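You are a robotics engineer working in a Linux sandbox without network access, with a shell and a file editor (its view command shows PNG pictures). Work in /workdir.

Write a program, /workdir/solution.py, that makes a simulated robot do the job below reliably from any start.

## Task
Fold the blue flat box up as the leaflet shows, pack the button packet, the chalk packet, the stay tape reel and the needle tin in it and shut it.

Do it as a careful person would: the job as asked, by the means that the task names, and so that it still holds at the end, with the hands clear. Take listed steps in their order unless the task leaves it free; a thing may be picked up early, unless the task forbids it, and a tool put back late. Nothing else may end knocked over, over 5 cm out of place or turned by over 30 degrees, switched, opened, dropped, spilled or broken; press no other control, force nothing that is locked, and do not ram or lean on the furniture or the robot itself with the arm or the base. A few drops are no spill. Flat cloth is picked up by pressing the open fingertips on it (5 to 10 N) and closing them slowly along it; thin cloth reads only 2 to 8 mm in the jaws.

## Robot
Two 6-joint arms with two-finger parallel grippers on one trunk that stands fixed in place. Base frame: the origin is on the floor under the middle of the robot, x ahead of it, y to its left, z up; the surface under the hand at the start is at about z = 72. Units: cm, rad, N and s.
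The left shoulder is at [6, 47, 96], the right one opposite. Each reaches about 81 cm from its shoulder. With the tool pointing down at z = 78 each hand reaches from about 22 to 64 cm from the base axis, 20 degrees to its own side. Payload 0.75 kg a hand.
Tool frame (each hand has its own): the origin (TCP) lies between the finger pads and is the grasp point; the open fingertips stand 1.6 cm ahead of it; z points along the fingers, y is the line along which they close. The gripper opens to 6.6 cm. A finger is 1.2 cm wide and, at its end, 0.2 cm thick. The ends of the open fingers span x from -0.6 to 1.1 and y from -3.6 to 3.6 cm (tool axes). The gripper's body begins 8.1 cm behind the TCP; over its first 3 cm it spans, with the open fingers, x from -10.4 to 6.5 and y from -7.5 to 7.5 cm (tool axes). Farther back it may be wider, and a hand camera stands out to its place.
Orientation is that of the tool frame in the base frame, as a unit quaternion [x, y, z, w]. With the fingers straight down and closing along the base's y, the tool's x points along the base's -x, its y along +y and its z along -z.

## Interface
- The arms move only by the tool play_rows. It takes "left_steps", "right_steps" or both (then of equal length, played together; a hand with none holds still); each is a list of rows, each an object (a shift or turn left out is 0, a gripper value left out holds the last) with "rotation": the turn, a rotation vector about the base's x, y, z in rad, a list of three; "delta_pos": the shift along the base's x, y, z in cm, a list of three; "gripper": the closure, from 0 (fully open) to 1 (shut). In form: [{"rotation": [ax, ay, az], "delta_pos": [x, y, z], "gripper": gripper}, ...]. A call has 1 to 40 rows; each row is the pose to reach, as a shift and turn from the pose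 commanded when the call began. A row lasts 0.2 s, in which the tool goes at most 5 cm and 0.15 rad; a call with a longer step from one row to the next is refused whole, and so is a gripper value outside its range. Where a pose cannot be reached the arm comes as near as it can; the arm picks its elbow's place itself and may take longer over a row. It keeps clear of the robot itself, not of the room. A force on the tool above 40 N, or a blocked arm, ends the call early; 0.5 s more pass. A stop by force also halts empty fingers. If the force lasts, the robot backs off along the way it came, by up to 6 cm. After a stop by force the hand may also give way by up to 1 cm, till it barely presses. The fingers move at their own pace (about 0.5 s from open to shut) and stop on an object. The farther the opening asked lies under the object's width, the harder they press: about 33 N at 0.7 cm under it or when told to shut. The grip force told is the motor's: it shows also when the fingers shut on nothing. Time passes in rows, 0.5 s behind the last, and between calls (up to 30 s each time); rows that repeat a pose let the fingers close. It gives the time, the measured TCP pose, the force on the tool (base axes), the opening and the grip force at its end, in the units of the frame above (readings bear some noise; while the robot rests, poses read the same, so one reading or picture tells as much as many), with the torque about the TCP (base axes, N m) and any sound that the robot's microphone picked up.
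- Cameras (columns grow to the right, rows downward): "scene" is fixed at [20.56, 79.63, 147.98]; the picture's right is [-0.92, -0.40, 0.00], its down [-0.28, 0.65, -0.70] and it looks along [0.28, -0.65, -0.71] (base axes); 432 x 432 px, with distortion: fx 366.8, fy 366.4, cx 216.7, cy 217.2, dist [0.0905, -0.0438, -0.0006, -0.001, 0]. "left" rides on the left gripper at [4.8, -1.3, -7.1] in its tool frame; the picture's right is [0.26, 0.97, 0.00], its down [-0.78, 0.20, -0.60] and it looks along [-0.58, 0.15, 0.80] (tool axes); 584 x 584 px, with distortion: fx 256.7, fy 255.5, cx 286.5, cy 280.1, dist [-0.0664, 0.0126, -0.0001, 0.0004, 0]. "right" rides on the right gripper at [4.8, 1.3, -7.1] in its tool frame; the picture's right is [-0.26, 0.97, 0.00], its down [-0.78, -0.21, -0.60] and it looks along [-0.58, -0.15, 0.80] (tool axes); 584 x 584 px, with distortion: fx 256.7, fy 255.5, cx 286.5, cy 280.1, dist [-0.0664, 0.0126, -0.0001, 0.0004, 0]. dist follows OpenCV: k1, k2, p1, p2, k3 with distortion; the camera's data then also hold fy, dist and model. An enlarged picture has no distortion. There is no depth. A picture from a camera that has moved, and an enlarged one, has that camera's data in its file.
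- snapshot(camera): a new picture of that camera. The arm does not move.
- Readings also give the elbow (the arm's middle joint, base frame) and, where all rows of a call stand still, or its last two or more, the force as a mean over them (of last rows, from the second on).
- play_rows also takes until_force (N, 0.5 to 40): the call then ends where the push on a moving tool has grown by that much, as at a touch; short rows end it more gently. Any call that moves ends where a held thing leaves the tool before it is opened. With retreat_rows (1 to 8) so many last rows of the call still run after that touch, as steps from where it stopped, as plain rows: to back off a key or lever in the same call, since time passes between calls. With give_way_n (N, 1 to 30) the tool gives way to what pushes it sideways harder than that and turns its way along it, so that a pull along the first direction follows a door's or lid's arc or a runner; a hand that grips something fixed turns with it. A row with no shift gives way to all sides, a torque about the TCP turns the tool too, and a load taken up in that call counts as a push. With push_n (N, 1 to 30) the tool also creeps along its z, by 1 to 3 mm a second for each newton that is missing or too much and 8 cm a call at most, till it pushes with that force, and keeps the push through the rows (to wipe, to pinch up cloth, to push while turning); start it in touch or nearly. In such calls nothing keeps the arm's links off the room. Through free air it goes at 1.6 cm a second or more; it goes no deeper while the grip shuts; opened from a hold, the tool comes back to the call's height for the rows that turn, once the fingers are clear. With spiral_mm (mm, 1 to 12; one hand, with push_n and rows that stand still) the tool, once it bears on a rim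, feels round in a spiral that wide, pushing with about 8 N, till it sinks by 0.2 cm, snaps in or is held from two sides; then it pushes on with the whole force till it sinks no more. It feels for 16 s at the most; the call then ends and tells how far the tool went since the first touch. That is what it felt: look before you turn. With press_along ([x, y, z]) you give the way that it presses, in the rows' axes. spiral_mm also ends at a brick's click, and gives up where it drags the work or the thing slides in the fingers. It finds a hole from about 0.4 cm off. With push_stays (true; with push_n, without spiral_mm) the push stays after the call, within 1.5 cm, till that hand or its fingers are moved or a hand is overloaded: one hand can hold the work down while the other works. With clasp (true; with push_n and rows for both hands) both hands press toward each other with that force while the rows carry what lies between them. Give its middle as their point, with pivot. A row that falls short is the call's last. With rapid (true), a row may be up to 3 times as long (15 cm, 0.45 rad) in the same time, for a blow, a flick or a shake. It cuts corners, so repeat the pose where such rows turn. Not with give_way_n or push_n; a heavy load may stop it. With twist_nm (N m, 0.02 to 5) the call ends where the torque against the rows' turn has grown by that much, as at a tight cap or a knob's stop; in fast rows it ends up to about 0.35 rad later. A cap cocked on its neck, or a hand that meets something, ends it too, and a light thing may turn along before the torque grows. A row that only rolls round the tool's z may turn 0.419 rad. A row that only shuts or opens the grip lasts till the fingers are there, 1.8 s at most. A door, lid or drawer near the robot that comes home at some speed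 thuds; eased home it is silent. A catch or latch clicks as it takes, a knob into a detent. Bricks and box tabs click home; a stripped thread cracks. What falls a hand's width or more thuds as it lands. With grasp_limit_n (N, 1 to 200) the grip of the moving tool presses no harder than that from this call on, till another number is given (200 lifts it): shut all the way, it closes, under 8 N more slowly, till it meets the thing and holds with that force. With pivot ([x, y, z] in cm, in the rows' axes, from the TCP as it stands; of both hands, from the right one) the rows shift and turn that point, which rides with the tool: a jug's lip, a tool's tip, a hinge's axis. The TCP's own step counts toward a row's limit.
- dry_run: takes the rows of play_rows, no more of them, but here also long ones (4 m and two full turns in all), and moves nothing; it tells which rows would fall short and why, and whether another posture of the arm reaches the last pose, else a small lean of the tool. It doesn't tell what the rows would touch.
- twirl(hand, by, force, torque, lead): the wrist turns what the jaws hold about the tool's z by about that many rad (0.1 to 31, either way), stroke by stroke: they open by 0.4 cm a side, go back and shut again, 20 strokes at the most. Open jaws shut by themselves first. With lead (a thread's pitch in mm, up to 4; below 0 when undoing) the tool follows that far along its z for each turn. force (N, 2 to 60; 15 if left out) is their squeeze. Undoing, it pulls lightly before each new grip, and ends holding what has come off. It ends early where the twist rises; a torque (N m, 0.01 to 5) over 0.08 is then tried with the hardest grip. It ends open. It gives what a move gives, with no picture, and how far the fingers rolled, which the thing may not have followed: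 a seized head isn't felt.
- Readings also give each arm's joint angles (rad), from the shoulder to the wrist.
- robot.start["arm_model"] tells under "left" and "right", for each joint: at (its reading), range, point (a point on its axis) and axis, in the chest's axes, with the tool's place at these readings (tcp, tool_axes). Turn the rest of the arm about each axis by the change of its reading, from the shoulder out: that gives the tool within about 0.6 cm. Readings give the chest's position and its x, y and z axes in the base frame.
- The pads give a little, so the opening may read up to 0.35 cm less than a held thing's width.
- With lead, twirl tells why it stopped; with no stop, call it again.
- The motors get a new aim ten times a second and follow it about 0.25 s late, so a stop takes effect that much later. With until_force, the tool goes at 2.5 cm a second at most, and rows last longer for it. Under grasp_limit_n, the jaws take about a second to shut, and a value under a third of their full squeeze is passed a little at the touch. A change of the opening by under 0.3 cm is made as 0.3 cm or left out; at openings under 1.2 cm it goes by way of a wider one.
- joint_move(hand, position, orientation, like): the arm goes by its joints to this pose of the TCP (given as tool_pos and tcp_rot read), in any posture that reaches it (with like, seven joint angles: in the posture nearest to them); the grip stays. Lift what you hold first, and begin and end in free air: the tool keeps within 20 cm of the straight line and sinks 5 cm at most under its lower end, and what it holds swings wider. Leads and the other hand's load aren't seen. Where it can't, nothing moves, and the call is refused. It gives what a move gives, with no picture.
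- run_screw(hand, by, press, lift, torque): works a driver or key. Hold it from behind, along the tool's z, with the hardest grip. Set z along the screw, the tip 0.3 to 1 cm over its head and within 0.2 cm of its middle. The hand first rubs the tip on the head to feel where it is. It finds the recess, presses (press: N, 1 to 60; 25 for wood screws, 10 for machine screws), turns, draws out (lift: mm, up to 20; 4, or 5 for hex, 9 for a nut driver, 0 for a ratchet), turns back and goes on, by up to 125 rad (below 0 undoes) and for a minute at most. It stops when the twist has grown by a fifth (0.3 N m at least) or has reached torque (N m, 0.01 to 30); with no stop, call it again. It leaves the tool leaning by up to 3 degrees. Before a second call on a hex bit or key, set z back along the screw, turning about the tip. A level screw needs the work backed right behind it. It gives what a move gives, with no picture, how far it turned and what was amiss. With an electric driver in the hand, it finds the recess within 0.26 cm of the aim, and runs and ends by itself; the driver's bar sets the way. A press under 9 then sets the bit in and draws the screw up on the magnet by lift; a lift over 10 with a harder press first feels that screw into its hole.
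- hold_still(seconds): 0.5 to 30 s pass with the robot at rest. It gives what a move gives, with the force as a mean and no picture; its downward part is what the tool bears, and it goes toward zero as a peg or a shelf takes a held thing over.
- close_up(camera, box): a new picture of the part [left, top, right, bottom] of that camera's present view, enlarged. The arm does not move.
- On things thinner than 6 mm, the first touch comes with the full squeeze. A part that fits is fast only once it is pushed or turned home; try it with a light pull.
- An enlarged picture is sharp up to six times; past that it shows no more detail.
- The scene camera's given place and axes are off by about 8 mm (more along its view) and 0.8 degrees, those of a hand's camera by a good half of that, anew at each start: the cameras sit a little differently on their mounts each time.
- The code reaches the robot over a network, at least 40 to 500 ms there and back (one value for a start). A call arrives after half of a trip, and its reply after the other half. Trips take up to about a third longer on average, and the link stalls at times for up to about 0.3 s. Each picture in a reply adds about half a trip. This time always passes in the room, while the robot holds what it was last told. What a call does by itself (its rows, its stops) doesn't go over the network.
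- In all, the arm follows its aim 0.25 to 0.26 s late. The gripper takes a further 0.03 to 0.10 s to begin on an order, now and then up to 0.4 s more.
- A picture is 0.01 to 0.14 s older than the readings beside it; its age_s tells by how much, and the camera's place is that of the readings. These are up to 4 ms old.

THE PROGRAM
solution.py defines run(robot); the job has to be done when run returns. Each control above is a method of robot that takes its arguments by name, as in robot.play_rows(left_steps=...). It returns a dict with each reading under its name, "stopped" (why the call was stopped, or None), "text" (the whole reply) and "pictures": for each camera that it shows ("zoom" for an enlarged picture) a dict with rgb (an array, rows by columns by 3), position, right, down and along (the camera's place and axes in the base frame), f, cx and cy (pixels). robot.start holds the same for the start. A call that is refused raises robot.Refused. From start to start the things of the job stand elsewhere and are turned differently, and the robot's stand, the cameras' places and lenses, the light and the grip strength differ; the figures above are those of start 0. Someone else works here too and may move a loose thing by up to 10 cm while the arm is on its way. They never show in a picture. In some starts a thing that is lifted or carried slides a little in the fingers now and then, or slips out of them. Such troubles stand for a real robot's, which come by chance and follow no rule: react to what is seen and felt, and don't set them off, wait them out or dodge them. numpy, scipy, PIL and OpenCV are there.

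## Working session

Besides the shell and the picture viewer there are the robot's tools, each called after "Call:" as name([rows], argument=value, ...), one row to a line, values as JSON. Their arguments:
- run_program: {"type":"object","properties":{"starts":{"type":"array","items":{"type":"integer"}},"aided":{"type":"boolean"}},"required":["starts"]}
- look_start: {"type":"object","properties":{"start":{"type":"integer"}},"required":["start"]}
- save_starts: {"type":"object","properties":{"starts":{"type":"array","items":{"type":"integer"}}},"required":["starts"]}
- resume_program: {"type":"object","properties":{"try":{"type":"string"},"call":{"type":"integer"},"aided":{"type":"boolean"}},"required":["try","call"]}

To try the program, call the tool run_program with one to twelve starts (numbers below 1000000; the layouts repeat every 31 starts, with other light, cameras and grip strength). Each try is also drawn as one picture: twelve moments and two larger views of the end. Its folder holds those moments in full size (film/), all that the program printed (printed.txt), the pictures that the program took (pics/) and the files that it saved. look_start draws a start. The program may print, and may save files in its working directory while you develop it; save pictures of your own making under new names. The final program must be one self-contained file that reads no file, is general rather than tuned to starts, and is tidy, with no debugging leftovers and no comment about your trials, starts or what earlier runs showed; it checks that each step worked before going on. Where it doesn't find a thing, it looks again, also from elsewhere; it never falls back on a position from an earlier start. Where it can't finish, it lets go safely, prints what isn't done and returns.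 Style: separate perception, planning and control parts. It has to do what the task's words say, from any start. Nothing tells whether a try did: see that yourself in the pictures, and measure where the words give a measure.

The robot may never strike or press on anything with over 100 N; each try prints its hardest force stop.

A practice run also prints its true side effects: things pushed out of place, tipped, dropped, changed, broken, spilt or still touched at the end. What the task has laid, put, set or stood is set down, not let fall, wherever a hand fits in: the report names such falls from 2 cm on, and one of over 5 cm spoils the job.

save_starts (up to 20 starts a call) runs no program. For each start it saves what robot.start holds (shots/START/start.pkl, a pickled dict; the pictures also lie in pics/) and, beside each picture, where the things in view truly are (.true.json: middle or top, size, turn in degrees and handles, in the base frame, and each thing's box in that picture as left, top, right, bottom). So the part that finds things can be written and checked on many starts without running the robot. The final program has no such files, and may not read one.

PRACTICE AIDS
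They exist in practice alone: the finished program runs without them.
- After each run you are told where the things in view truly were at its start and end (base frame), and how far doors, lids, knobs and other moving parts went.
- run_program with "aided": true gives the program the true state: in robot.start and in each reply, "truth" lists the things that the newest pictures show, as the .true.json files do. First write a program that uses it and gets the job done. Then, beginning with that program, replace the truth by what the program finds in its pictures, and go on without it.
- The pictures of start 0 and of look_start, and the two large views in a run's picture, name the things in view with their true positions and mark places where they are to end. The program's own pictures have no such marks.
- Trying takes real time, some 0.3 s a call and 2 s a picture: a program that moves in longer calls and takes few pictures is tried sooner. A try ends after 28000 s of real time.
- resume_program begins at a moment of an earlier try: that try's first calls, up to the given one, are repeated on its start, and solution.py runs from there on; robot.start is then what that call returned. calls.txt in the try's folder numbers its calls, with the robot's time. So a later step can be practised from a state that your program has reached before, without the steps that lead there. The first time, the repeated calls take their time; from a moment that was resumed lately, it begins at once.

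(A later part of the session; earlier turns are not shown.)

```bash
cd /workdir; sed 's/ FW90?\? WT90?\? IW90?\?//; s/LS90?\? LFE90?\? //; s/RS90?\? RFE90?\? //; s/stopped in row/row/; s/; the commanded pose is now the measured one//' runs/060_start33/log.txt | cut -c1-230
```

```text
(41.6,27.3,-19)[0.2,-0.5,-1] 
m00 #21 pry LS e(1, 0.79) v2:0.98 (41.1,27.4,-20)[0.2,-0.5,0] LS17
   ! 61 play_rows row 2 (left hand): the held thing left the tool []
m01 #46 pry LS e(1, 0.77) v2:0.99 (41.0,27.4,-20)[0.2,-0.5,-1] LS38
   ! 78 play_rows row 5 (left hand): the held thing left the tool []
m02 #70 pinch LS e(4, 0.43) MISHAP:play/lead v2:0.86 (46.2,25.4,-18)[0.2,-0.6,-1] LS33
m03 #87 pry LS e(0, 0.35) v2:0.96 (47.3,24.8,-18)[0.2,-0.5,-0] LS46
m04 #107 pinch >(39,37,-138) e(4, 0.57) v2:0.99 (36.5,36.4,-136)[0.2,-0.5,0] LS47
m05 #126 pinch LS e(1, 0.56) v2:0.95 (36.0,37.0,-136)[0.3,-0.4,-0] LS83
m06 #146 pry RS e(1, 0.88) v2:0.99 (36.0,37.2,-136)[0.3,-0.5,-1] LS84 RS24
   ! 190 play_rows row 2 (left hand): the held thing left the tool []
m07 #173 pry RS e(1, 0.99) v2:0.90 (36.0,37.1,-136)[0.3,-0.4,-0] LS84 RS41
   ! 207 play_rows row 7 (left hand): the held thing left the tool []
m08 #199 pinch RS e(4, 0.55) MISHAP:play/lead v2:0.97 (39.0,40.3,-137)[0.3,-0.4,-0] LS83 RS33
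   unsure 2 0.91 {'RS': (45, 44, 152)}
   unsure 4 0.87 {'RS': (44, 83, 280)}
m09 #216 pry RS e(1, 0.99) v5:0.90 (40.4,41.6,-137)[0.3,-0.4,-1] WT4? IW-4? LS84 RS45
m10 #241 pinch RS e(2, 0.83) v2:0.96 (40.3,42.0,-137)[0.4,-0.4,-1] WT4/0 IW-4/0 LS83 RS85
m11 #262 pinch LFE e(1, 0.99) v2:0.94 (42.7,42.0,-128)[0.4,-0.5,0] WT7/0 IW-5/0 LS84 LFE80 RS85
m12 #284 pinch LBE e(0, 0.3) v2:0.92 (42.7,42.6,-130)[0.3,-0.5,-1] WT7? IW-6? LS85 LFE81 LBE87 RS85
m13 #307 pinch >(54,38,-178) e(2, 1.0) v2:0.96 (54.1,38.5,-178)[0.3,-0.6,-1] WT5/0 IW-6? LS84 LFE81 LBE88 RS85
m14 #325 pinch RFE e(1, 0.75) v2:0.95 (53.1,37.7,178)[0.3,-0.6,-1] WT6/0 IW-6/0 LS84 LFE79 LBE87 RS85 RFE85
m15 #348 pinch RBE e(0, 0.62) v2:0.93 (52.6,38.3,-178)[0.3,-0.5,-1] WT4/0 IW-5/0 LS84 LFE80 LBE88 RS83 RFE86 RBE87
m16 #371 pinch FW e(4, 0.79) v2:0.89 (52.3,38.3,-180)[0.3,-0.5,-0] FW53 WT4/1 IW-4/1 LS81 LFE85 LBE89 RS85 RFE87 RBE88/85
m17 #397 pinch WT e(1, 0.33) v2:0.91 (52.8,38.1,-178)[0.3,-0.6,-0] FW47 WT47/44 IW-4/2 LS81 LFE88 LBE88 RS85 RFE89 RBE87
m18 #418 pinch >(46,52,158) e(2, 1.0) v2:0.93 (45.5,52.3,158)[0.4,-0.5,-0] FW47 WT47 IW-3/2 LS82 LFE88 LBE88 RS86 RFE89 RBE87
m19 #436 roll IW e(1, 0.7) v2:0.91 (45.3,52.2,158)[0.4,-0.4,-0] FW90 WT90/77 IW90/102 LBE87 RBE86
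   ! 477 play_rows  ['heard: click, click']
m20 #472 press WT e(0, 1.0) v2:0.90 (45.1,52.2,159)[0.5,-0.4,-1] LBE89 RBE88/85
   ! 509 play_rows row 2 (left hand): the held thing left the tool []
m21 #489 pry LLW e(1, 0.54) v2:0.92 (44.8,52.5,158)[0.4,-0.4,0] LBE87 LLW18? RBE85
m22 #518 pry LLW e(1, 1.0) v2:0.91 (43.8,53.4,157)[0.3,-0.4,-0] LBE87 LLW35? RBE85
   ! 550 play_rows  ["left hand out of reach, approached as far as the arm can: row 2 (row 2: the arm can't take that pose from this posture; short by 0"]
   ! 552 play_rows  ["left hand out of reach, approached as far as the arm can: row 7 (row 7: the arm can't take that pose from this posture; short by 0"]
   ! 554 play_rows  ['left hand out of reach, approached as far as the arm can: row 2 (row 2: joint 6 at its end (1 is at the shoulder); short by 0.9 cm']
   ! 555 play_rows  ['left hand out of reach, approached as far as the arm can: row 1 (row 1: joint 6 at its end (1 is at the shoulder); short by 1.1 cm']
m23 #542 pinch LLW e(4, 0.82) v2:0.93 (43.1,54.0,151)[0.4,-0.4,0] LBE87 LLW72? RBE85
   ! 579 play_rows row 2 (left hand): the held thing left the tool []
m24 #560 pry FLAP e(1, 0.99) v2:0.92 (43.2,54.2,151)[0.4,-0.4,-1] FLAP21? LBE87 LLW72? RBE85
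   ! 603 play_rows row 1 (left hand): the held thing left the tool []
m25 #588 pry FLAP e(1, 0.99) v2:0.90 (43.2,54.6,151)[0.4,-0.4,-0] FLAP46/43 LBE85 LLW72 RBE84
m26 #612 pinch FLAP e(0, 0.51) v2:0.88 (43.0,54.9,151)[0.4,-0.5,-0] FLAP65 LBE85 LLW72 RBE83
m27 #630 pinch >(52,50,119) e(0, 0.67) v2:0.85 (52.4,50.6,120)[0.3,-0.6,-1] FLAP66? LBE87? LLW71? RBE86
m28 #648 pinch LLW e(0, 0.51) v2:0.90 (52.0,50.7,120)[0.3,-0.5,-0] FLAP67? LBE87 LLW85? RBE85
m29 #667 pry RLW e(0, 0.87) v2:0.93 (51.4,51.0,120)[0.5,-0.6,-0] FLAP67? LBE86 LLW86? RBE84 RLW8
   ! 709 play_rows row 2 (left hand): the held thing left the tool []
m30 #690 pry RLW e(0, 0.84) v2:0.89 (51.4,51.1,121)[0.4,-0.5,-1] FLAP66 LBE87 LLW86? RBE85 RLW29
   ! 734 play_rows row 2 (left hand): the held thing left the tool []
m31 #718 pry RLW e(0, 0.99) v2:0.89 (51.0,51.3,121)[0.4,-0.6,-1] FLAP68/64 LBE87 LLW85? RBE85 RLW49
m32 #743 pinch RLW e(3, 0.56) v2:0.93 (51.1,50.8,121)[0.3,-0.5,-1] FLAP66? LBE86 LLW86 RBE84 RLW85?
m33 #763 pinch BW e(1, 0.52) v2:0.91 (50.7,50.8,122)[0.3,-0.5,-0] FW90 WT90/87 IW90 BW37 FLAP62? LBE84/89 LLW83? RBE86/89 RLW85?
checkpoint folded 785
  #788 spot button r r15 0.98 at [40.3 -7.6 72.8] err [ 0.  -0.7  0. ] 1 
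  #788 spot needle r r15 0.98 at [ 42.2 -15.4  72.8] err [-0.1 -0.1  0. ]  
  #788 spot chalk  r r15 0.86 at [ 34.3 -17.3  72.8] err [0.4 0.  0. ] 0 
  #788 spot stay t r r15 0.93 at [32.4 -9.4 72.8] err [ 0.5 -0.5  0. ]  
m34 #790 pinch >(32,8,-6) e(1, 0.73) v2:0.88 (31.8,8.5,-6)[0.0,-0.7,0] FW90 WT90/86 IW90/93 BW37? FLAP62? LBE91 LLW85? RBE88 RLW86?
#820 calibrated [-0.3 -0.4  0.5  1.7 -0.2 -1.4] [ 0.38  0.08 -0.2 ] sd [0.24 0.2  0.25 0.08 0.13 0.48] (31.6,8.3,-6)[0.2,-0.5,-0] FW90 WT90/86 IW90/93 BW37 FLAP65? LBE90? LLW85? RBE89 RLW86
  #822 spot button r r15 0.99 at [40.  -6.7 72.8] err [-0.3  0.2  0. ] 1 
  #822 spot needle r r15 0.55 NO T(42.3,-15.3,73.6 y-167 t0)
  #822 spot chalk  r r15 0.88 at [ 33.9 -16.8  72.8] err [0.  0.5 0. ] 4 
  #822 spot stay t r r15 0.97 at [31.9 -8.6 72.8] err [-0.   0.3  0. ]  
  #824 spot needle r r15 0.97 at [ 42.3 -14.9  72.8] err [0.  0.4 0. ]  
t35 #825 needle tin right lean 28 e0.40 to [-3.9  3.6  0.1]
  #827 spot needle r r6 0.86 at [ 42.3 -14.9  72.8] err [-0.   0.4  0. ]  
   ! 836 play_rows row 6 (right hand): the force on the tool changed by as much as was asked; the commanded pose now lies on the row's line, as far along as the tool got []
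  #842 spot needle r r6 0.98 at [28.1 12.5 72.3] err [-0.2  0.4  0. ]  IN [-3.9  3.8  0.3]
    e(1, 0.73) T(28.3,12.1,73.1 y-174 t0) (31.6,8.3,-6)[0.2,-0.5,-0] FW90 WT90/86 IW90/93 BW37 FLAP66? LBE91 LLW85 RBE89 RLW86?
t36 #843 chalk packet right lean 28 e0.58 to [ 3.9 -2.2  0.2]
  #846 spot chalk  r r6 0.91 at [ 33.8 -16.9  72.8] err [-0.1  0.4  0. ] 1 
  #859 spot chalk  r r6 0.99 at [35.1  5.6 72.3] err [-0.2  0.4  0. ] 1 IN [ 3.8 -2.3  0.3]
    e(1, 0.73) T(35.3,5.2,73.1 y83 t0) (31.6,8.3,-6)[-0.0,-0.7,-1] FW90 WT90/86 IW90/93 BW37 FLAP66? LBE90 LLW85? RBE89 RLW86?
t37 #860 stay tape reel left lean 28 e0.59 to [3.9 3.6 0.2]
  #863 spot stay t l r6 0.98 at [ 35.9 -12.6  72.8] err [-0.1  0.3  0. ]  
     T(36.0,-12.9,73.6 y-167 t0) (31.6,8.3,-6)[-0.0,-0.7,-1] FW90 WT90/86 IW90/93 BW37? FLAP66? LBE90 LLW85? RBE89 RLW86?
t38 #864 button packet left lean 28 e0.38 to [3.9 3.6 0.2]
  #866 spot button l r6 0.57 NO T(40.3,-6.9,73.6 y-167 t0)
  #866 spot button l r2 0.95 at [40.3 -6.6 72.8] err [-0.   0.3  0. ] 1 
  #881 spot button l r6 0.52 NO T(35.9,10.5,73.1 y174 t0)
  #881 spot button l r2 0.99 at [35.8 11.1 72.3] err [-0.1  0.6  0. ] 0 IN [3.8 3.4 0.3]
    e(1, 0.73) glance 0.18 T(35.9,10.5,73.1 y174 t0) (31.7,8.1,-6)[0.2,-0.2,1] FW90 WT90/86 IW90/93 BW37/31 FLAP66? LBE90 LLW85? RBE89/83 RLW86
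t39 #882 stay tape reel right lean 15 e0.58 to [-3.9 -2.2  0.1]
  #886 spot stay t r r6 0.97 at [ 35.9 -12.5  72.8] err [-0.1  0.4  0. ]  
  #903 spot stay t r r6 0.98 at [ 36.  -12.6  72.8] err [-0.1  0.2  0. ]  
    e(1, 0.73) MOVED T(36.1,-12.8,73.6 y-170 t0) (31.8,9.5,-7)[-0.1,-0.6,-2] FW90 WT90/86 IW90/93 BW37? FLAP66 LBE90? LLW85? RBE89/83 RLW86?
t40 #906 stay tape reel right lean 28 e0.52 to [-3.9 -2.2  0.2]
  #909 spot stay t r r6 0.97 at [ 36.  -12.5  72.8] err [-0.1  0.3  0. ]  
  #924 spot stay t r r6 0.99 at [27.4  7.5 72.3] err [-0.1  0.3  0. ]  IN [-3.9 -2.3  0.3]
    e(1, 0.73) glance 0.31 T(27.5,7.2,73.1 y-178 t0) (31.6,9.3,-8)[0.0,-0.6,-1] FW90 WT90/86 IW90/93 BW37/32 FLAP66? LBE90 LLW85? RBE89/83 RLW86?
checkpoint packed 926
#935 ready l [-0.1 24.1  5.2] F[0. 1. 2.] r [ 0.  -7.9  3.1] F[-1. -3.  1.] T(31.7,9.0,-8) FW=89 WT=86 IW=93 FLAP=64 LFE=90 LLW=84 RS=89 RFE=90 RLW=85
#938 ajar l [0.1 6.  4.9] F[ 0.  2. -1.] r [ 0.  -7.9  3.1] F[-2. -3.  1.] T(31.7,9.1,-8) FW=89 WT=86 IW=93 BW=90 LID=66 FLAP=64 LFE=90 LBE=90 RFE=90 RBE=90
#940 atflap l [0.  5.9 5. ] F[-0.  1. -1.] r [-0.  -7.3 12.3] F[-2. -4.  1.] T(31.6,9.0,-8) FW=89 WT=86 IW=93 BW=90 LID=66 FLAP=64 LBE=90 LLW=87 RBE=90 RLW=87
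#942 tucked l [0.1 6.1 5. ] F[0. 5. 1.] r [ 0.  -6.   6.6] F[ 0. -4.  5.] T(31.7,9.4,-9) FW=89 WT=86 IW=93 BW=87 LID=85 FLAP=55 LFE=90 LBE=89 RFE=90 RBE=89
#944 lid78 l [0.1 5.8 4.4] F[-1.  8.  2.] r [ 0.  -6.2  6.4] F[-1. -5.  4.] T(31.7,9.4,-9) FW=89 WT=86 IW=93 BW=88 LID=85 FLAP=52 LFE=90 LBE=90 RFE=90 RBE=90
#946 clear l [-0.4  5.   4.5] F[-1.  3. -1.] r [-0.5 -8.6  7.6] F[ 2.  4. -4.] T(31.3,8.8,-9) FW=89 WT=86 IW=93 BW=90 LID=82 FLAP=52 LFE=90 LBE=90 RFE=90 RBE=90
#948 lid88 l [-0.1  4.7  4.6] F[-3.  2.  2.] r [-0.5 -8.6  7.6] F[ 1.  4. -4.] T(31.5,8.5,-9) FW=89 WT=86 IW=93 BW=90 LID=83 FLAP=52 LFE=90 LBE=90 RFE=90 RBE=90
#956 pressed l [-0.   4.7  4.5] F[-3.  2.  1.] r [ 0.2 -5.   5.8] F[ 1.  1. 15.] T(31.5,8.5,-9) FW=89 WT=86 IW=93 BW=90 LID=88 FLAP=4 LFE=90 LBE=90 RFE=90 RBE=90
#959 leftoff l [-0.2  6.4 18.8] F[ 1. -1. -4.] r [ 0.2 -5.   5.8] F[ 1.  1. 15.] T(31.5,8.5,-9) FW=89 WT=86 IW=93 LID=88 FLAP=2 LFE=90 LLW=88 RS=89 RFE=90 RLW=88
#964 rightoff l [ 0.1  6.3 19.2] F[ 1. -1. -0.] r [ 0.2 -7.4 18.6] F[ 1. -1. -4.] T(31.7,8.4,-8) FW=89 WT=86 IW=93 BW=50 LID=52 FLAP=15 LFE=90 LLW=84 RFE=90 RLW=86
   unsure 2 0.53 {'BW': (94, 33, 218), 'LID': (120, 15, 115), 'FLAP': (90, 0, 0)}
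   unsure 4 0.44 {'BW': (94, 82, 601), 'LID': (102, 69, 456), 'FLAP': (94, 8, 69)}
   unsure 5 0.50 {'BW': (138, 59, 356), 'LID': (121, 34, 153), 'FLAP': (93, 27, 41)}
   ! 974 joint_move stopped (left hand): the force on the tool passed its limit at 46 N (the readings are from after the stop) []
TROUBLE the arm met something on its way
end #974 clock 2009.9 real 2332
```

```bash
cd /workdir; sed 's/stopped in row/row/; s/; the commanded pose is now the measured one//' runs/060_start47/log.txt | cut -c1-200
```

```text
(39.1,12.2,-19)[-1.6,-0.8,-1] 
m00 #21 pry LS e(1, 0.34) v2:0.99 (39.4,12.1,-19)[-1.5,-0.8,-1] 
m01 #44 pry LS e(1, 0.31) v2:0.98 (39.3,12.2,-19)[-1.5,-0.7,-1] 
m02 #65 pry LS e(1, 0.33) v2:0.99 (39.2,12.4,-19)[-1.5,-0.7,-1] 
m03 #87 pry LS e(1, 0.34) v2:0.98 (39.0,12.5,-19)[-1.5,-0.7,-1] LS3
m04 #110 pry LS e(1, 0.36) v2:0.99 (38.3,13.0,-20)[-1.5,-0.7,-1] LS14
   ! 150 play_rows row 2 (left hand): the held thing left the tool []
m05 #135 pry LS e(1, 0.38) v2:0.99 (38.4,12.9,-20)[-1.5,-0.7,-1] LS33
m06 #159 drag >(37,18,-20) e(0, 0.98) v2:0.97 (36.4,17.8,-21)[-1.4,-0.7,-1] LS34
m07 #179 pry RS e(0, 0.47) v2:0.97 (36.1,17.7,-22)[-1.5,-0.7,-1] LS33 RS3
m08 #207 pry LS e(0, 0.35) v2:0.96 (37.8,17.2,-20)[-1.4,-0.7,-1] LS45 RS3
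   ! 239 play_rows row 3 (left hand): the force on the tool passed its limit at 41 N (the readings are from after the stop) []
m09 #230 pinch LS e(5, 0.25) MISHAP:play/lead v2:0.96 (41.3,16.0,-17)[-1.5,-0.8,-0] LS61 RS3
m10 #248 pinch >(40,38,-113) e(3, 1.0) v2:0.98 (39.3,37.0,-112)[-1.1,-0.7,-1] LS61 RS3
m11 #264 pinch LS e(1, 0.92) v2:0.96 (39.1,37.3,-112)[-1.1,-0.7,-1] LS84 RS3
m12 #283 pry RS e(1, 0.99) v2:0.99 (39.0,37.5,-112)[-1.2,-0.7,-1] LS84 RS12
m13 #311 pry RS e(1, 0.99) v2:0.97 (39.2,38.5,-114)[-1.1,-0.7,-1] LS85 RS21
   ! 354 play_rows row 2 (left hand): the held thing left the tool []
m14 #335 pry RS e(1, 0.99) v2:0.94 (39.1,38.6,-114)[-1.1,-0.6,-1] LS85 RS38
m15 #363 pinch RS e(0, 0.94) v2:0.95 (38.9,39.0,-114)[-1.1,-0.7,-1] LS84 RS84
m16 #383 pinch LFE e(1, 0.99) v2:0.94 (40.4,38.9,-107)[-1.1,-0.7,-1] LS81 LFE81 RS85
m17 #406 pinch RFE e(0, 0.69) v2:0.90 (41.5,38.5,-111)[-1.1,-0.7,-1] LS81 LFE80 RS85 RFE85
m18 #429 pinch >(38,37,-103) e(1, 0.99) v2:0.88 (38.0,36.9,-102)[-1.1,-0.7,-1] LS81 LFE82 RS86 RFE86
m19 #447 pinch LBE e(0, 0.43) v2:0.93 (37.8,37.6,-103)[-1.2,-0.7,-1] LS81 LFE82 LBE88 RS85 RFE86
m20 #469 pinch RBE e(1, 0.47) v2:0.91 (37.1,37.2,-101)[-1.1,-0.7,-1] LS82? LFE81 LBE87 RS85 RFE88 RBE87
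m21 #492 pinch >(34,52,-157) e(1, 0.48) v2:0.92 (34.0,52.3,-157)[-0.9,-0.7,-0] LS81 LFE80 LBE88 RS86 RFE85? RBE87
m22 #510 pinch FW e(1, 0.44) v2:0.88 (34.1,52.0,-156)[-0.9,-0.7,-1] FW53 LS79 LFE84 LBE90/87 RS82 RFE86 RBE90/86
m23 #536 pinch WT e(1, 0.92) v2:0.89 (34.2,51.6,-156)[-0.9,-0.6,-0] FW50/45 WT47/52 LS80 LFE89 LBE88 RS82 RFE89 RBE88
   ! 579 play_rows row 2 (left hand): the force on the tool passed its limit at 51 N (the readings are from after the stop) []
m24 #557 roll IW e(1, 0.72) MISHAP:play/roll v2:0.91 (33.9,51.4,-155)[-0.9,-0.7,-1] FW46 WT46/58 IW17/2 LS86 LFE88 LBE88 RS85 RFE88 RBE88
m25 #588 roll IW e(1, 0.72) v2:0.78 (33.5,51.1,-156)[-0.8,-0.7,-0] FW90 WT90/70 IW90/108 LS90 LFE90 LBE87 RS90 RFE90 RBE87
m26 #622 press WT e(1, 1.0) v2:0.86 (33.5,51.1,-155)[-0.9,-0.7,-1] FW90 WT90/70 IW90/108 LS90 LFE90 LBE89 RS90 RFE90 RBE88
m27 #640 squeeze IW e(1, 1.0) v2:0.86 (33.9,51.5,-155)[-0.9,-0.6,-1] FW90 WT90/70 IW90/108 LS90 LFE90 LBE88 RS90 RFE90 RBE88
m28 #655 press WT e(1, 1.0) v2:0.86 (34.0,51.5,-155)[-1.0,-0.6,-1] FW90 WT90/70 IW90/108 LS90 LFE90 LBE89 RS90 RFE90 RBE88?
m29 #671 squeeze IW e(1, 1.0) v2:0.86 (34.0,51.5,-155)[-0.9,-0.6,-0] FW90 WT90/70 IW90/108 LS90 LFE90 LBE88 RS90 RFE90 RBE87
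m30 #686 press WT e(1, 1.0) v2:0.81 (33.9,51.5,-154)[-0.9,-0.6,-1] FW90 WT90/70 IW90/108 LS90 LFE90 LBE91/87 RS90 RFE90 RBE89?
m31 #700 pry LLW e(0, 0.88) v2:0.73 (33.5,51.6,-155)[-0.8,-0.7,-1] FW90 WT90/70 IW90/106 LS90 LFE90 LBE87 LLW3? RS90? RFE90 RBE86
m32 #724 pry LLW e(0, 0.91) v2:0.74 (33.4,51.6,-155)[-0.8,-0.6,-1] FW90 WT90/70 IW90/105 LS90 LFE90 LBE87 LLW4? RS90? RFE90 RBE86
   unsure 2 0.58 {'LLW': (33, 6, 60)}
m33 #746 pry LLW e(0, 0.93) v4:0.84 (32.8,51.5,-156)[-0.9,-0.6,-1] FW90? WT90? IW90? LS90/87 LFE90/86 LBE88 RS90/87 RFE90? RBE87
   unsure 2 0.46 {'LLW': (9, 8, 40)}
m34 #773 pry LLW e(0, 0.96) v4:0.73 (32.5,51.4,-157)[-0.8,-0.5,-1] FW90? WT90? IW90/61 LS90/86 LFE90? LBE88 RS90/86 RFE90? RBE87
   unsure 2 0.42 {'LLW': (0, 10, 49)}
   unsure 4 0.52 {'LLW': (-2, 32, 104)}
m35 #803 pry LLW e(0, 0.95) v5:0.80 (32.2,51.5,-158)[-0.9,-0.6,-1] FW90? WT90? IW90/61 FLAP-3/0 LS90/86 LFE90? LBE87 RS90/86 RFE90? RBE87
   unsure 2 0.43 {'LLW': (0, 10, 49)}
m36 #831 pry LLW e(0, 0.92) v4:0.79 (32.0,51.6,-158)[-0.9,-0.6,-1] FW90? WT90? IW90/61 FLAP-3/0 LS90/86 LFE90? LBE88 RS90/86 RFE90? RBE87
   unsure 2 0.49 {'LLW': (0, 10, 40)}
m37 #856 pry LLW e(0, 0.91) v4:0.82 (31.6,51.6,-159)[-0.9,-0.6,-1] FW90? WT90? IW90/61 FLAP-3/0 LS90/86 LFE90? LBE88 RS90/86 RFE90? RBE87
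m38 #884 pry LLW e(0, 0.9) v2:0.74 (31.5,51.5,-159)[-0.9,-0.5,-1] FW90? WT90? IW90/61 LS90/86 LFE90/86 LBE87 RS90? RFE90? RBE87
m39 #908 pry LLW  v2:0.74 (31.5,51.5,-159)[-0.9,-0.5,-1] FW90? WT90? IW90/61 LS90/86 LFE90/86 LBE87 RS90? RFE90? RBE87
TROUBLE the left lid wing would not go where it should
end #908 clock 1435.7 real 1627
```

```bash
cd /workdir && wc -l src/*.py dev/*.py && ls runs | tail -5 && cat mk.py && cat dev/x.py
```

```text
   112 src/a_base.py
   140 src/b_carton.py
    93 src/c_robot.py
   172 src/d_vision.py
   137 src/e_tracker.py
   129 src/f_search.py
    51 src/g_table.py
    48 src/g_tt_things.py
   142 src/h_reach.py
   110 src/i_sites.py
   379 src/j_moves.py
   149 src/k_arm.py
   189 src/l_packing.py
   150 src/m_bench.py
   182 src/n_folder.py
   230 src/o_packer.py
   154 dev/common.py
   154 dev/common_old.py
   108 dev/dev.py
    10 dev/e1.py
    17 dev/e2.py
    25 dev/e3.py
    26 dev/e4.py
    25 dev/e5.py
    20 dev/e6.py
    18 dev/kin.py
    96 dev/lab.py
    14 dev/off.py
    29 dev/over.py
    31 dev/pk.py
    14 dev/x.py
    25 dev/x1.py
  3179 total
058_start13
059_start45
059_start47
060_start33
060_start47
#!/usr/bin/env python3
"""mk.py experiment.py [run checkpoint] : dev build.  mk.py final : tidy build"""
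import sys,glob,zlib,base64,os
src=''.join(open(f).read() for f in sorted(glob.glob('/workdir/src/*.py')))
if sys.argv[1]!='final':
    src+=open('/workdir/dev/dev.py').read()+'\n'+''.join(open(f).read()+'\n' for f in sys.argv[1].split(','))
    if len(sys.argv)>2:
        r=(sys.argv[2].split('s')+['*'])[:2]; f=glob.glob(f'/workdir/runs/{int(r[0]):03d}_start{r[1]}/ck_{sys.argv[3]}_*.pk?')[0]; n=int(f[:-4].split('_')[-1])
        n=max(int(l.split()[0]) for l in open(os.path.dirname(f)+'/calls.txt') if 'hold_still' in l and int(l.split()[0])<=n)
        src+=f"\nCK={base64.b64encode((zlib.compress(open(f,'rb').read()) if f[-1]=='l' else open(f,'rb').read()))!r}\nCKN={n}\n"; print('resume',f.split('/')[-2],n)
compile(src,'solution.py','exec'); open('/workdir/solution.py','w').write(src)
def experiment(B):
    global PICS,VERB
    if not globals().get('CK'): B.survey(); log(diffs(B))
    B.fold(); checkpoint(B,'folded')
    PICS=True
    try: B.pack()
    except Trouble as t: log('TROUBLE',t)
    except Exception: log(traceback.format_exc())
    B.shutting_site()
    if not B.tries['calibrate']: B.calibrate(B.right)
    B.park(B.right); B.park(B.left)
    checkpoint(B,'packed')
    B.shut()
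    B.look(B.left,[B.carton.changed(SHUT)],1.5,8,{'lid':15,'back wall':8,'lid flap':10}); log(diffs(B)); log(truth_line())
```

```bash
cd /workdir && cat src/a_base.py src/b_carton.py src/c_robot.py
```

```text
import copy
from collections import Counter
from itertools import combinations, islice, permutations

import cv2
import numpy as np
from scipy.spatial.transform import Rotation


class Trouble(Exception):
    """A step did not work out."""


# ---------------------------------------------------------------- geometry

EX, EY, EZ = np.eye(3)


def unit(v):
    v = np.asarray(v, float)
    return v / np.linalg.norm(v)


def turn(rotvec):
    return cv2.Rodrigues(np.asarray(rotvec, float))[0]


def turn_deg(axis, degrees):
    return turn(unit(axis) * np.radians(degrees))


def rotvec_of(matrix):
    return Rotation.from_matrix(matrix).as_rotvec()


def sind(degrees):
    return np.sin(np.radians(degrees))


def cosd(degrees):
    return np.cos(np.radians(degrees))


def wrap_deg(degrees):
    return (degrees + 180.0) % 360.0 - 180.0


def axes_from(z, y):
    """The frame with this z whose y is as near as may be to the given one."""
    z = unit(z)
    y = unit(np.asarray(y, float) - z * np.dot(y, z))
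    return np.column_stack([np.cross(y, z), y, z])


class Pose:
    """A rigid placement: position p and axes R."""

    def __init__(self, p=(0, 0, 0), R=None):
        self.p = np.array(p, float)
        self.R = np.eye(3) if R is None else np.array(R, float)

    def __matmul__(self, other):
        return Pose(self.p + self.R @ other.p, self.R @ other.R)

    def __call__(self, points):
        return np.asarray(points, float) @ self.R.T + self.p

    def inverse(self):
        return Pose(-self.R.T @ self.p, self.R.T)

    def shifted(self, shift):
        return Pose(self.p + shift, self.R)

    def toward(self, other, share):
        spin = turn(share * rotvec_of(other.R @ self.R.T))
        return Pose(self.p + share * (other.p - self.p), spin @ self.R)

    @property
    def yaw(self):
        return np.degrees(np.arctan2(self.R[1, 0], self.R[0, 0]))

    @staticmethod
    def about(point, rotvec):
        R = turn(rotvec)
        return Pose(point - R @ point, R)


def anticlockwise(polygon):
    polygon = np.array(polygon, float)
    return polygon if cv2.contourArea(np.float32(polygon), True) > 0 else polygon[::-1]


def inside_polygon(points, polygon):
    """Which of the 2D points lie in the convex, counter-clockwise polygon, as depth inside it."""
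    along = np.roll(polygon, -1, 0) - polygon
    inward = np.column_stack([-along[:, 1], along[:, 0]]) / np.linalg.norm(along, axis=1)[:, None]
    return (points @ inward.T - (polygon * inward).sum(1)).min(1)


def pose_gap(a, b):
    """Distance in cm, with a degree of turn counting as a millimetre."""
    return float(np.hypot(np.linalg.norm(a.p - b.p), 0.1 * np.degrees(np.linalg.norm(rotvec_of(a.R @ b.R.T)))))


def densified(poses, step, turn_step=None):
    """The way through the poses, less the first, in steps of at most so many cm and a matching turn."""
    path = []
    for a, b in zip(poses, poses[1:]):
        angle = np.linalg.norm(rotvec_of(a.R @ b.R.T))
        count = int(max(np.linalg.norm(b.p - a.p) / step, angle / (turn_step or min(0.12, 0.12 * step)))) + 1
        path += [a.toward(b, share) for share in np.arange(1, count + 1) / count]
    return path


# ---------------------------------------------------------------- the carton's design

TABLE_Z = 72.0
CARD = 0.3


class Panel:
    """One stiff piece of the blank, in the blank's flat coordinates (x across, y toward the lid)."""

    def __init__(self, parent, hinge, out, outline):
        self.parent = parent
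        self.hinge = np.array([*hinge, 0.0])
        self.out = np.array([*out, 0.0])
        self.axis = np.cross(self.out, EZ)
        self.outline = anticlockwise(outline)
        self.length = float((self.outline @ self.out[:2]).max() - self.hinge @ self.out)


def mirrored(points, sign):
    return [(sign * x, y) for x, y in points]


def both_halves(points):
    return list(points) + mirrored(points, -1)[::-1]


def design_panels():
    panels = {
        "floor": Panel(None, (0, 0), (0, 1), both_halves([(9.15, -7.4), (9.15, 7.4)])),
        "front wall": Panel("floor", (0, -7.4), (0, -1), both_halves([(9.2, -12.1), (9.2, -7.4)])),
        "wall top": Panel("front wall", (0, -12.1), (0, -1), both_halves([(8.8, -12.8), (8.8, -12.1)])),
        "inner wall": Panel("wall top", (0, -12.8), (0, -1), both_halves([(8.55, -17.27), (8.83, -12.8)])),
        "back wall": Panel("floor", (0, 7.4), (0, 1), both_halves([(9.15, 7.4), (9.15, 12.1)])),
        "lid": Panel("back wall", (0, 12.1), (0, 1), both_halves([(8.75, 12.1), (8.75, 25.85)])),
        "lid flap": Panel("lid", (0, 25.85), (0, 1), both_halves([(8.2, 25.85), (7.15, 29.85)])),
    }
    for name, s in (("left", -1), ("right", 1)):
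        panels[name + " side"] = Panel("floor", (s * 9.15, 0), (s, 0), mirrored(
            [(9.15, -7.05), (13.85, -7.05), (13.85, 7.05), (9.15, 7.05)], s))
        panels[name + " front ear"] = Panel(name + " side", (s * 11.55, -7.05), (0, -1), mirrored(
            [(9.45, -7.05), (9.45, -13.05), (12.7, -13.05), (13.7, -11.0), (13.7, -7.05)], s))
        panels[name + " back ear"] = Panel(name + " side", (s * 11.55, 7.05), (0, 1), mirrored(
            [(9.5, 7.05), (13.7, 7.05), (13.7, 10.5), (12.7, 12.45), (9.5, 12.45)], s))
        panels[name + " lid wing"] = Panel("lid", (s * 8.7, 20.3), (s, 0), mirrored(
            [(8.7, 12.7), (9.4, 12.8), (10.2, 13.3), (11.0, 14.2), (11.8, 15.4), (12.6, 17.0),
             (12.6, 23.7), (8.7, 25.2)], s))
    return panels


PANELS = design_panels()
FOLDS = [name for name in PANELS if name != "floor"]
TAB_SPAN = (3.2, 6.85)
SLOTS = [np.array(mirrored([(3.2, -6.95), (6.85, -6.95), (6.85, -6.5), (3.2, -6.5)], s)) for s in (-1, 1)]


def lineage(name):
    """The creases between the floor and this panel."""
    return [] if name == "floor" else lineage(PANELS[name].parent) + [name]


SIDES, EARS, WINGS = ([name for name in FOLDS if name.endswith(kind)] for kind in ("side", "ear", "wing"))
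LOCKED = {name: 90.0 for name in lineage("inner wall") + SIDES + [ear for ear in EARS if "front" in ear]}


def is_rolled(carton):
    """The front wall stays upright only when its inner wall is rolled down over the ears."""
    return carton.angles["front wall"] > 79


def hinge_frame(name, along=0.0):
    """In flat coordinates: origin on the crease, x out over the panel, z out of its inner face."""
    panel = PANELS[name]
    return Pose(panel.hinge + along * panel.axis, np.column_stack([panel.out, -panel.axis, EZ]))


class Carton:
    """Where the carton is (pose of its floor's mid-plane) and how far each crease is folded."""

    def __init__(self, pose, angles=None):
        self.pose = pose
        self.angles = {name: 0.0 for name in FOLDS}
        self.angles.update(angles or {})

    @staticmethod
    def on_table(x, y, yaw, angles=None):
        return Carton(Pose([x, y, TABLE_Z + CARD / 2], turn_deg(EZ, yaw)), angles)

    def changed(self, angles=None, pose=None):
        return Carton(pose or self.pose, {**self.angles, **(angles or {})})

    def placements(self):
        """For each panel, the pose that takes its flat coordinates to the base frame."""
        placed = {"floor": self.pose}
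        for name in FOLDS:
            panel = PANELS[name]
            placed[name] = placed[panel.parent] @ Pose.about(panel.hinge, panel.axis * np.radians(self.angles[name]))
        return placed

    def crease(self, name, along=0.0):
        """The crease's frame in the base frame, as it rides on the parent panel."""
        return self.placements()[PANELS[name].parent] @ hinge_frame(name, along)

    def corners(self):
        placed = self.placements()
        return {name: placed[name](np.pad(PANELS[name].outline, ((0, 0), (0, 1)))) for name in PANELS}


# ---------------------------------------------------------------- the things to be packed

ITEM_HEIGHT = 1.7


class Item:
    """A thing to pack: its size, the range of its tints, and where it lies (pose of the middle of its foot)."""

    def __init__(self, name, length, width, green, yellow):
        self.name, self.length, self.width, self.green, self.yellow = name, length, width, green, yellow
        self.is_round, self.pose, self.place = length == width, None, None

    def has_tint(self, tint):
        low, high = zip(self.green, self.yellow)
        return ((tint > low) & (tint < high)).all(-1)

    def outline(self, count=40):
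        """Points round the rim, and the outward direction at each."""
        if self.is_round:
            normals = spin(2, np.arange(count) * 2 * np.pi / count)[..., 0]
            return normals * self.width / 2, normals
        normals = np.repeat([EX, EY, -EX, -EY], count // 4, axis=0)
        along = np.cross(EZ, normals) * np.tile(np.linspace(-0.85, 0.85, count // 4), 4)[:, None]
        return (normals + along) * [self.length / 2, self.width / 2, 0], normals


def wanted_items():
    return [Item("button packet", 5.2, 3.8, (-3.0, -0.42), (-0.5, 3.0)),
            Item("needle tin", 4.1, 4.1, (0.2, 3.0), (-0.6, 0.6)),
            Item("chalk packet", 4.8, 4.2, (-0.3, 0.12), (-0.1, 3.0)),
            Item("stay tape reel", 4.4, 4.4, (-0.2, 0.1), (-0.3, 0.25))]


# ---------------------------------------------------------------- the robot's design

JOINTS = [0, 1, 3, 4, 5, 6]
JOINT_STIFFNESS = np.array([45.0, 265.0, 227.0, 30.0, 45.0, 10.0])
ROW_SHIFT, ROW_TURN = 4.8, 0.145
FULL_OPENING = 6.6
TIP_X, TIP_Z = 0.3, 1.6
FINGER_SECTIONS = [(TIP_Z, -0.2, 0.8, 0.2), (-2.5, -1.1, 1.9, 1.7), (-6.6, -1.8, 3.2, 3.3)]


def finger_corners(opening, side):
    """Corners of one wedge-shaped finger in the tool frame, from the tip back."""
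    return np.array([[x, side * (opening / 2 + out), z] for z, low, high, thick in FINGER_SECTIONS
                     for x, out in ((high, 0), (low, 0), (low, thick), (high, thick))])


def spin(axis, angles):
    """Turns about the y (1) or z (2) axis for an array of angles."""
    a, b = (axis + 1) % 3, (axis + 2) % 3
    R = np.zeros(np.shape(angles) + (3, 3))
    R[..., axis, axis] = 1
    R[..., a, a] = R[..., b, b] = np.cos(angles)
    R[..., b, a] = np.sin(angles)
    R[..., a, b] = -R[..., b, a]
    return R


class Linkage:
    """An arm with a swivel, two pitch joints and a roll-pitch-roll wrist."""

    def __init__(self, model, chest):
        points, at = np.array(model["point"])[JOINTS], np.array(model["at"])[JOINTS]
        self.low, self.high = np.array(model["range"])[JOINTS].T
        self.sense = np.sign(model["axis"][0][2])
        self.shoulder = points[1] + chest
        self.upper = (spin(2, self.sense * at[0]) @ spin(1, at[1])).T @ (points[2] - points[1]) * [1, 0, 1]
        self.fore = np.linalg.norm(points[4] - points[2])
        self.hand = np.linalg.norm(model["tcp"] - points[4])

    def chain(self, q):
        """The tool's pose, with a point on each joint's axis and that axis."""
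        R, point, points, axes = np.eye(3), self.shoulder, [], []
        links = [0 * EZ, self.upper, self.fore * EZ, 0 * EZ, 0 * EZ, self.hand * EZ]
        for angle, axis, link in zip(q, self.sense * np.outer([1, 0, 0, 1, 0, 1], EZ) + np.outer(
                [0, 1, 1, 0, 1, 0], EY), links):
            points.append(point)
            axes.append(R @ axis)
            R = R @ turn(axis * angle)
            point = point + R @ link
        return Pose(point, R), np.array(points), np.array(axes)

    def tool(self, q):
        return self.chain(q)[0]

    def solve(self, p, R):
        """Joint angles for arrays of poses (elbow up, wrist bent forward) and the spare reach in cm."""
        span = p - self.hand * R[..., 2] - self.shoulder
        far, upper = np.linalg.norm(span, axis=-1), np.linalg.norm(self.upper)
        bearing = np.arctan2(span[..., 1], span[..., 0])
        slope = np.arctan2(np.hypot(span[..., 0], span[..., 1]), span[..., 2])
        rise = np.arccos(np.clip((upper ** 2 + far ** 2 - self.fore ** 2) / (2 * upper * far), -1, 1))
        fall = np.arccos(np.clip((self.fore ** 2 + far ** 2 - upper ** 2) / (2 * self.fore * far), -1, 1))
        pitch = slope - rise - np.arctan2(self.upper[0], self.upper[2])
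        M = np.swapaxes(spin(2, bearing) @ spin(1, slope + fall), -1, -2) @ R
        q = np.stack([self.sense * bearing, pitch, slope + fall - pitch,
                      self.sense * np.arctan2(M[..., 1, 2], M[..., 0, 2]),
                      np.arccos(np.clip(M[..., 2, 2], -1, 1)),
                      self.sense * np.arctan2(M[..., 2, 1], -M[..., 2, 0])], -1)
        return q, upper + self.fore - far

    @staticmethod
    def flipped(q):
        """The other wrist posture for the same pose."""
        q = q * [1, 1, 1, 1, -1, 1] + [0, 0, 0, np.pi, 0, np.pi]
        return (q + np.pi) % (2 * np.pi) - np.pi

    def nearest(self, q, like):
        """Of the postures equal to q, the one nearest to like; rolls may come out past their limits."""
        options = [like + (option - like + np.pi) % (2 * np.pi) - np.pi for option in (q, self.flipped(q))]
        first = np.abs(options[0] - like).sum(-1) <= np.abs(options[1] - like).sum(-1)
        return np.where(first[..., None], *options)

    def track(self, p, R, start):
        """Joint angles along paths (second last axis of p), carried on from the start posture."""
        q, spare = self.solve(p, R)
        for step in range(q.shape[-2]):
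            q[..., step, :] = start = self.nearest(q[..., step, :], start)
        return q, spare

    def slack(self, q):
        return np.minimum(q - self.low, self.high - q).min(-1)
```

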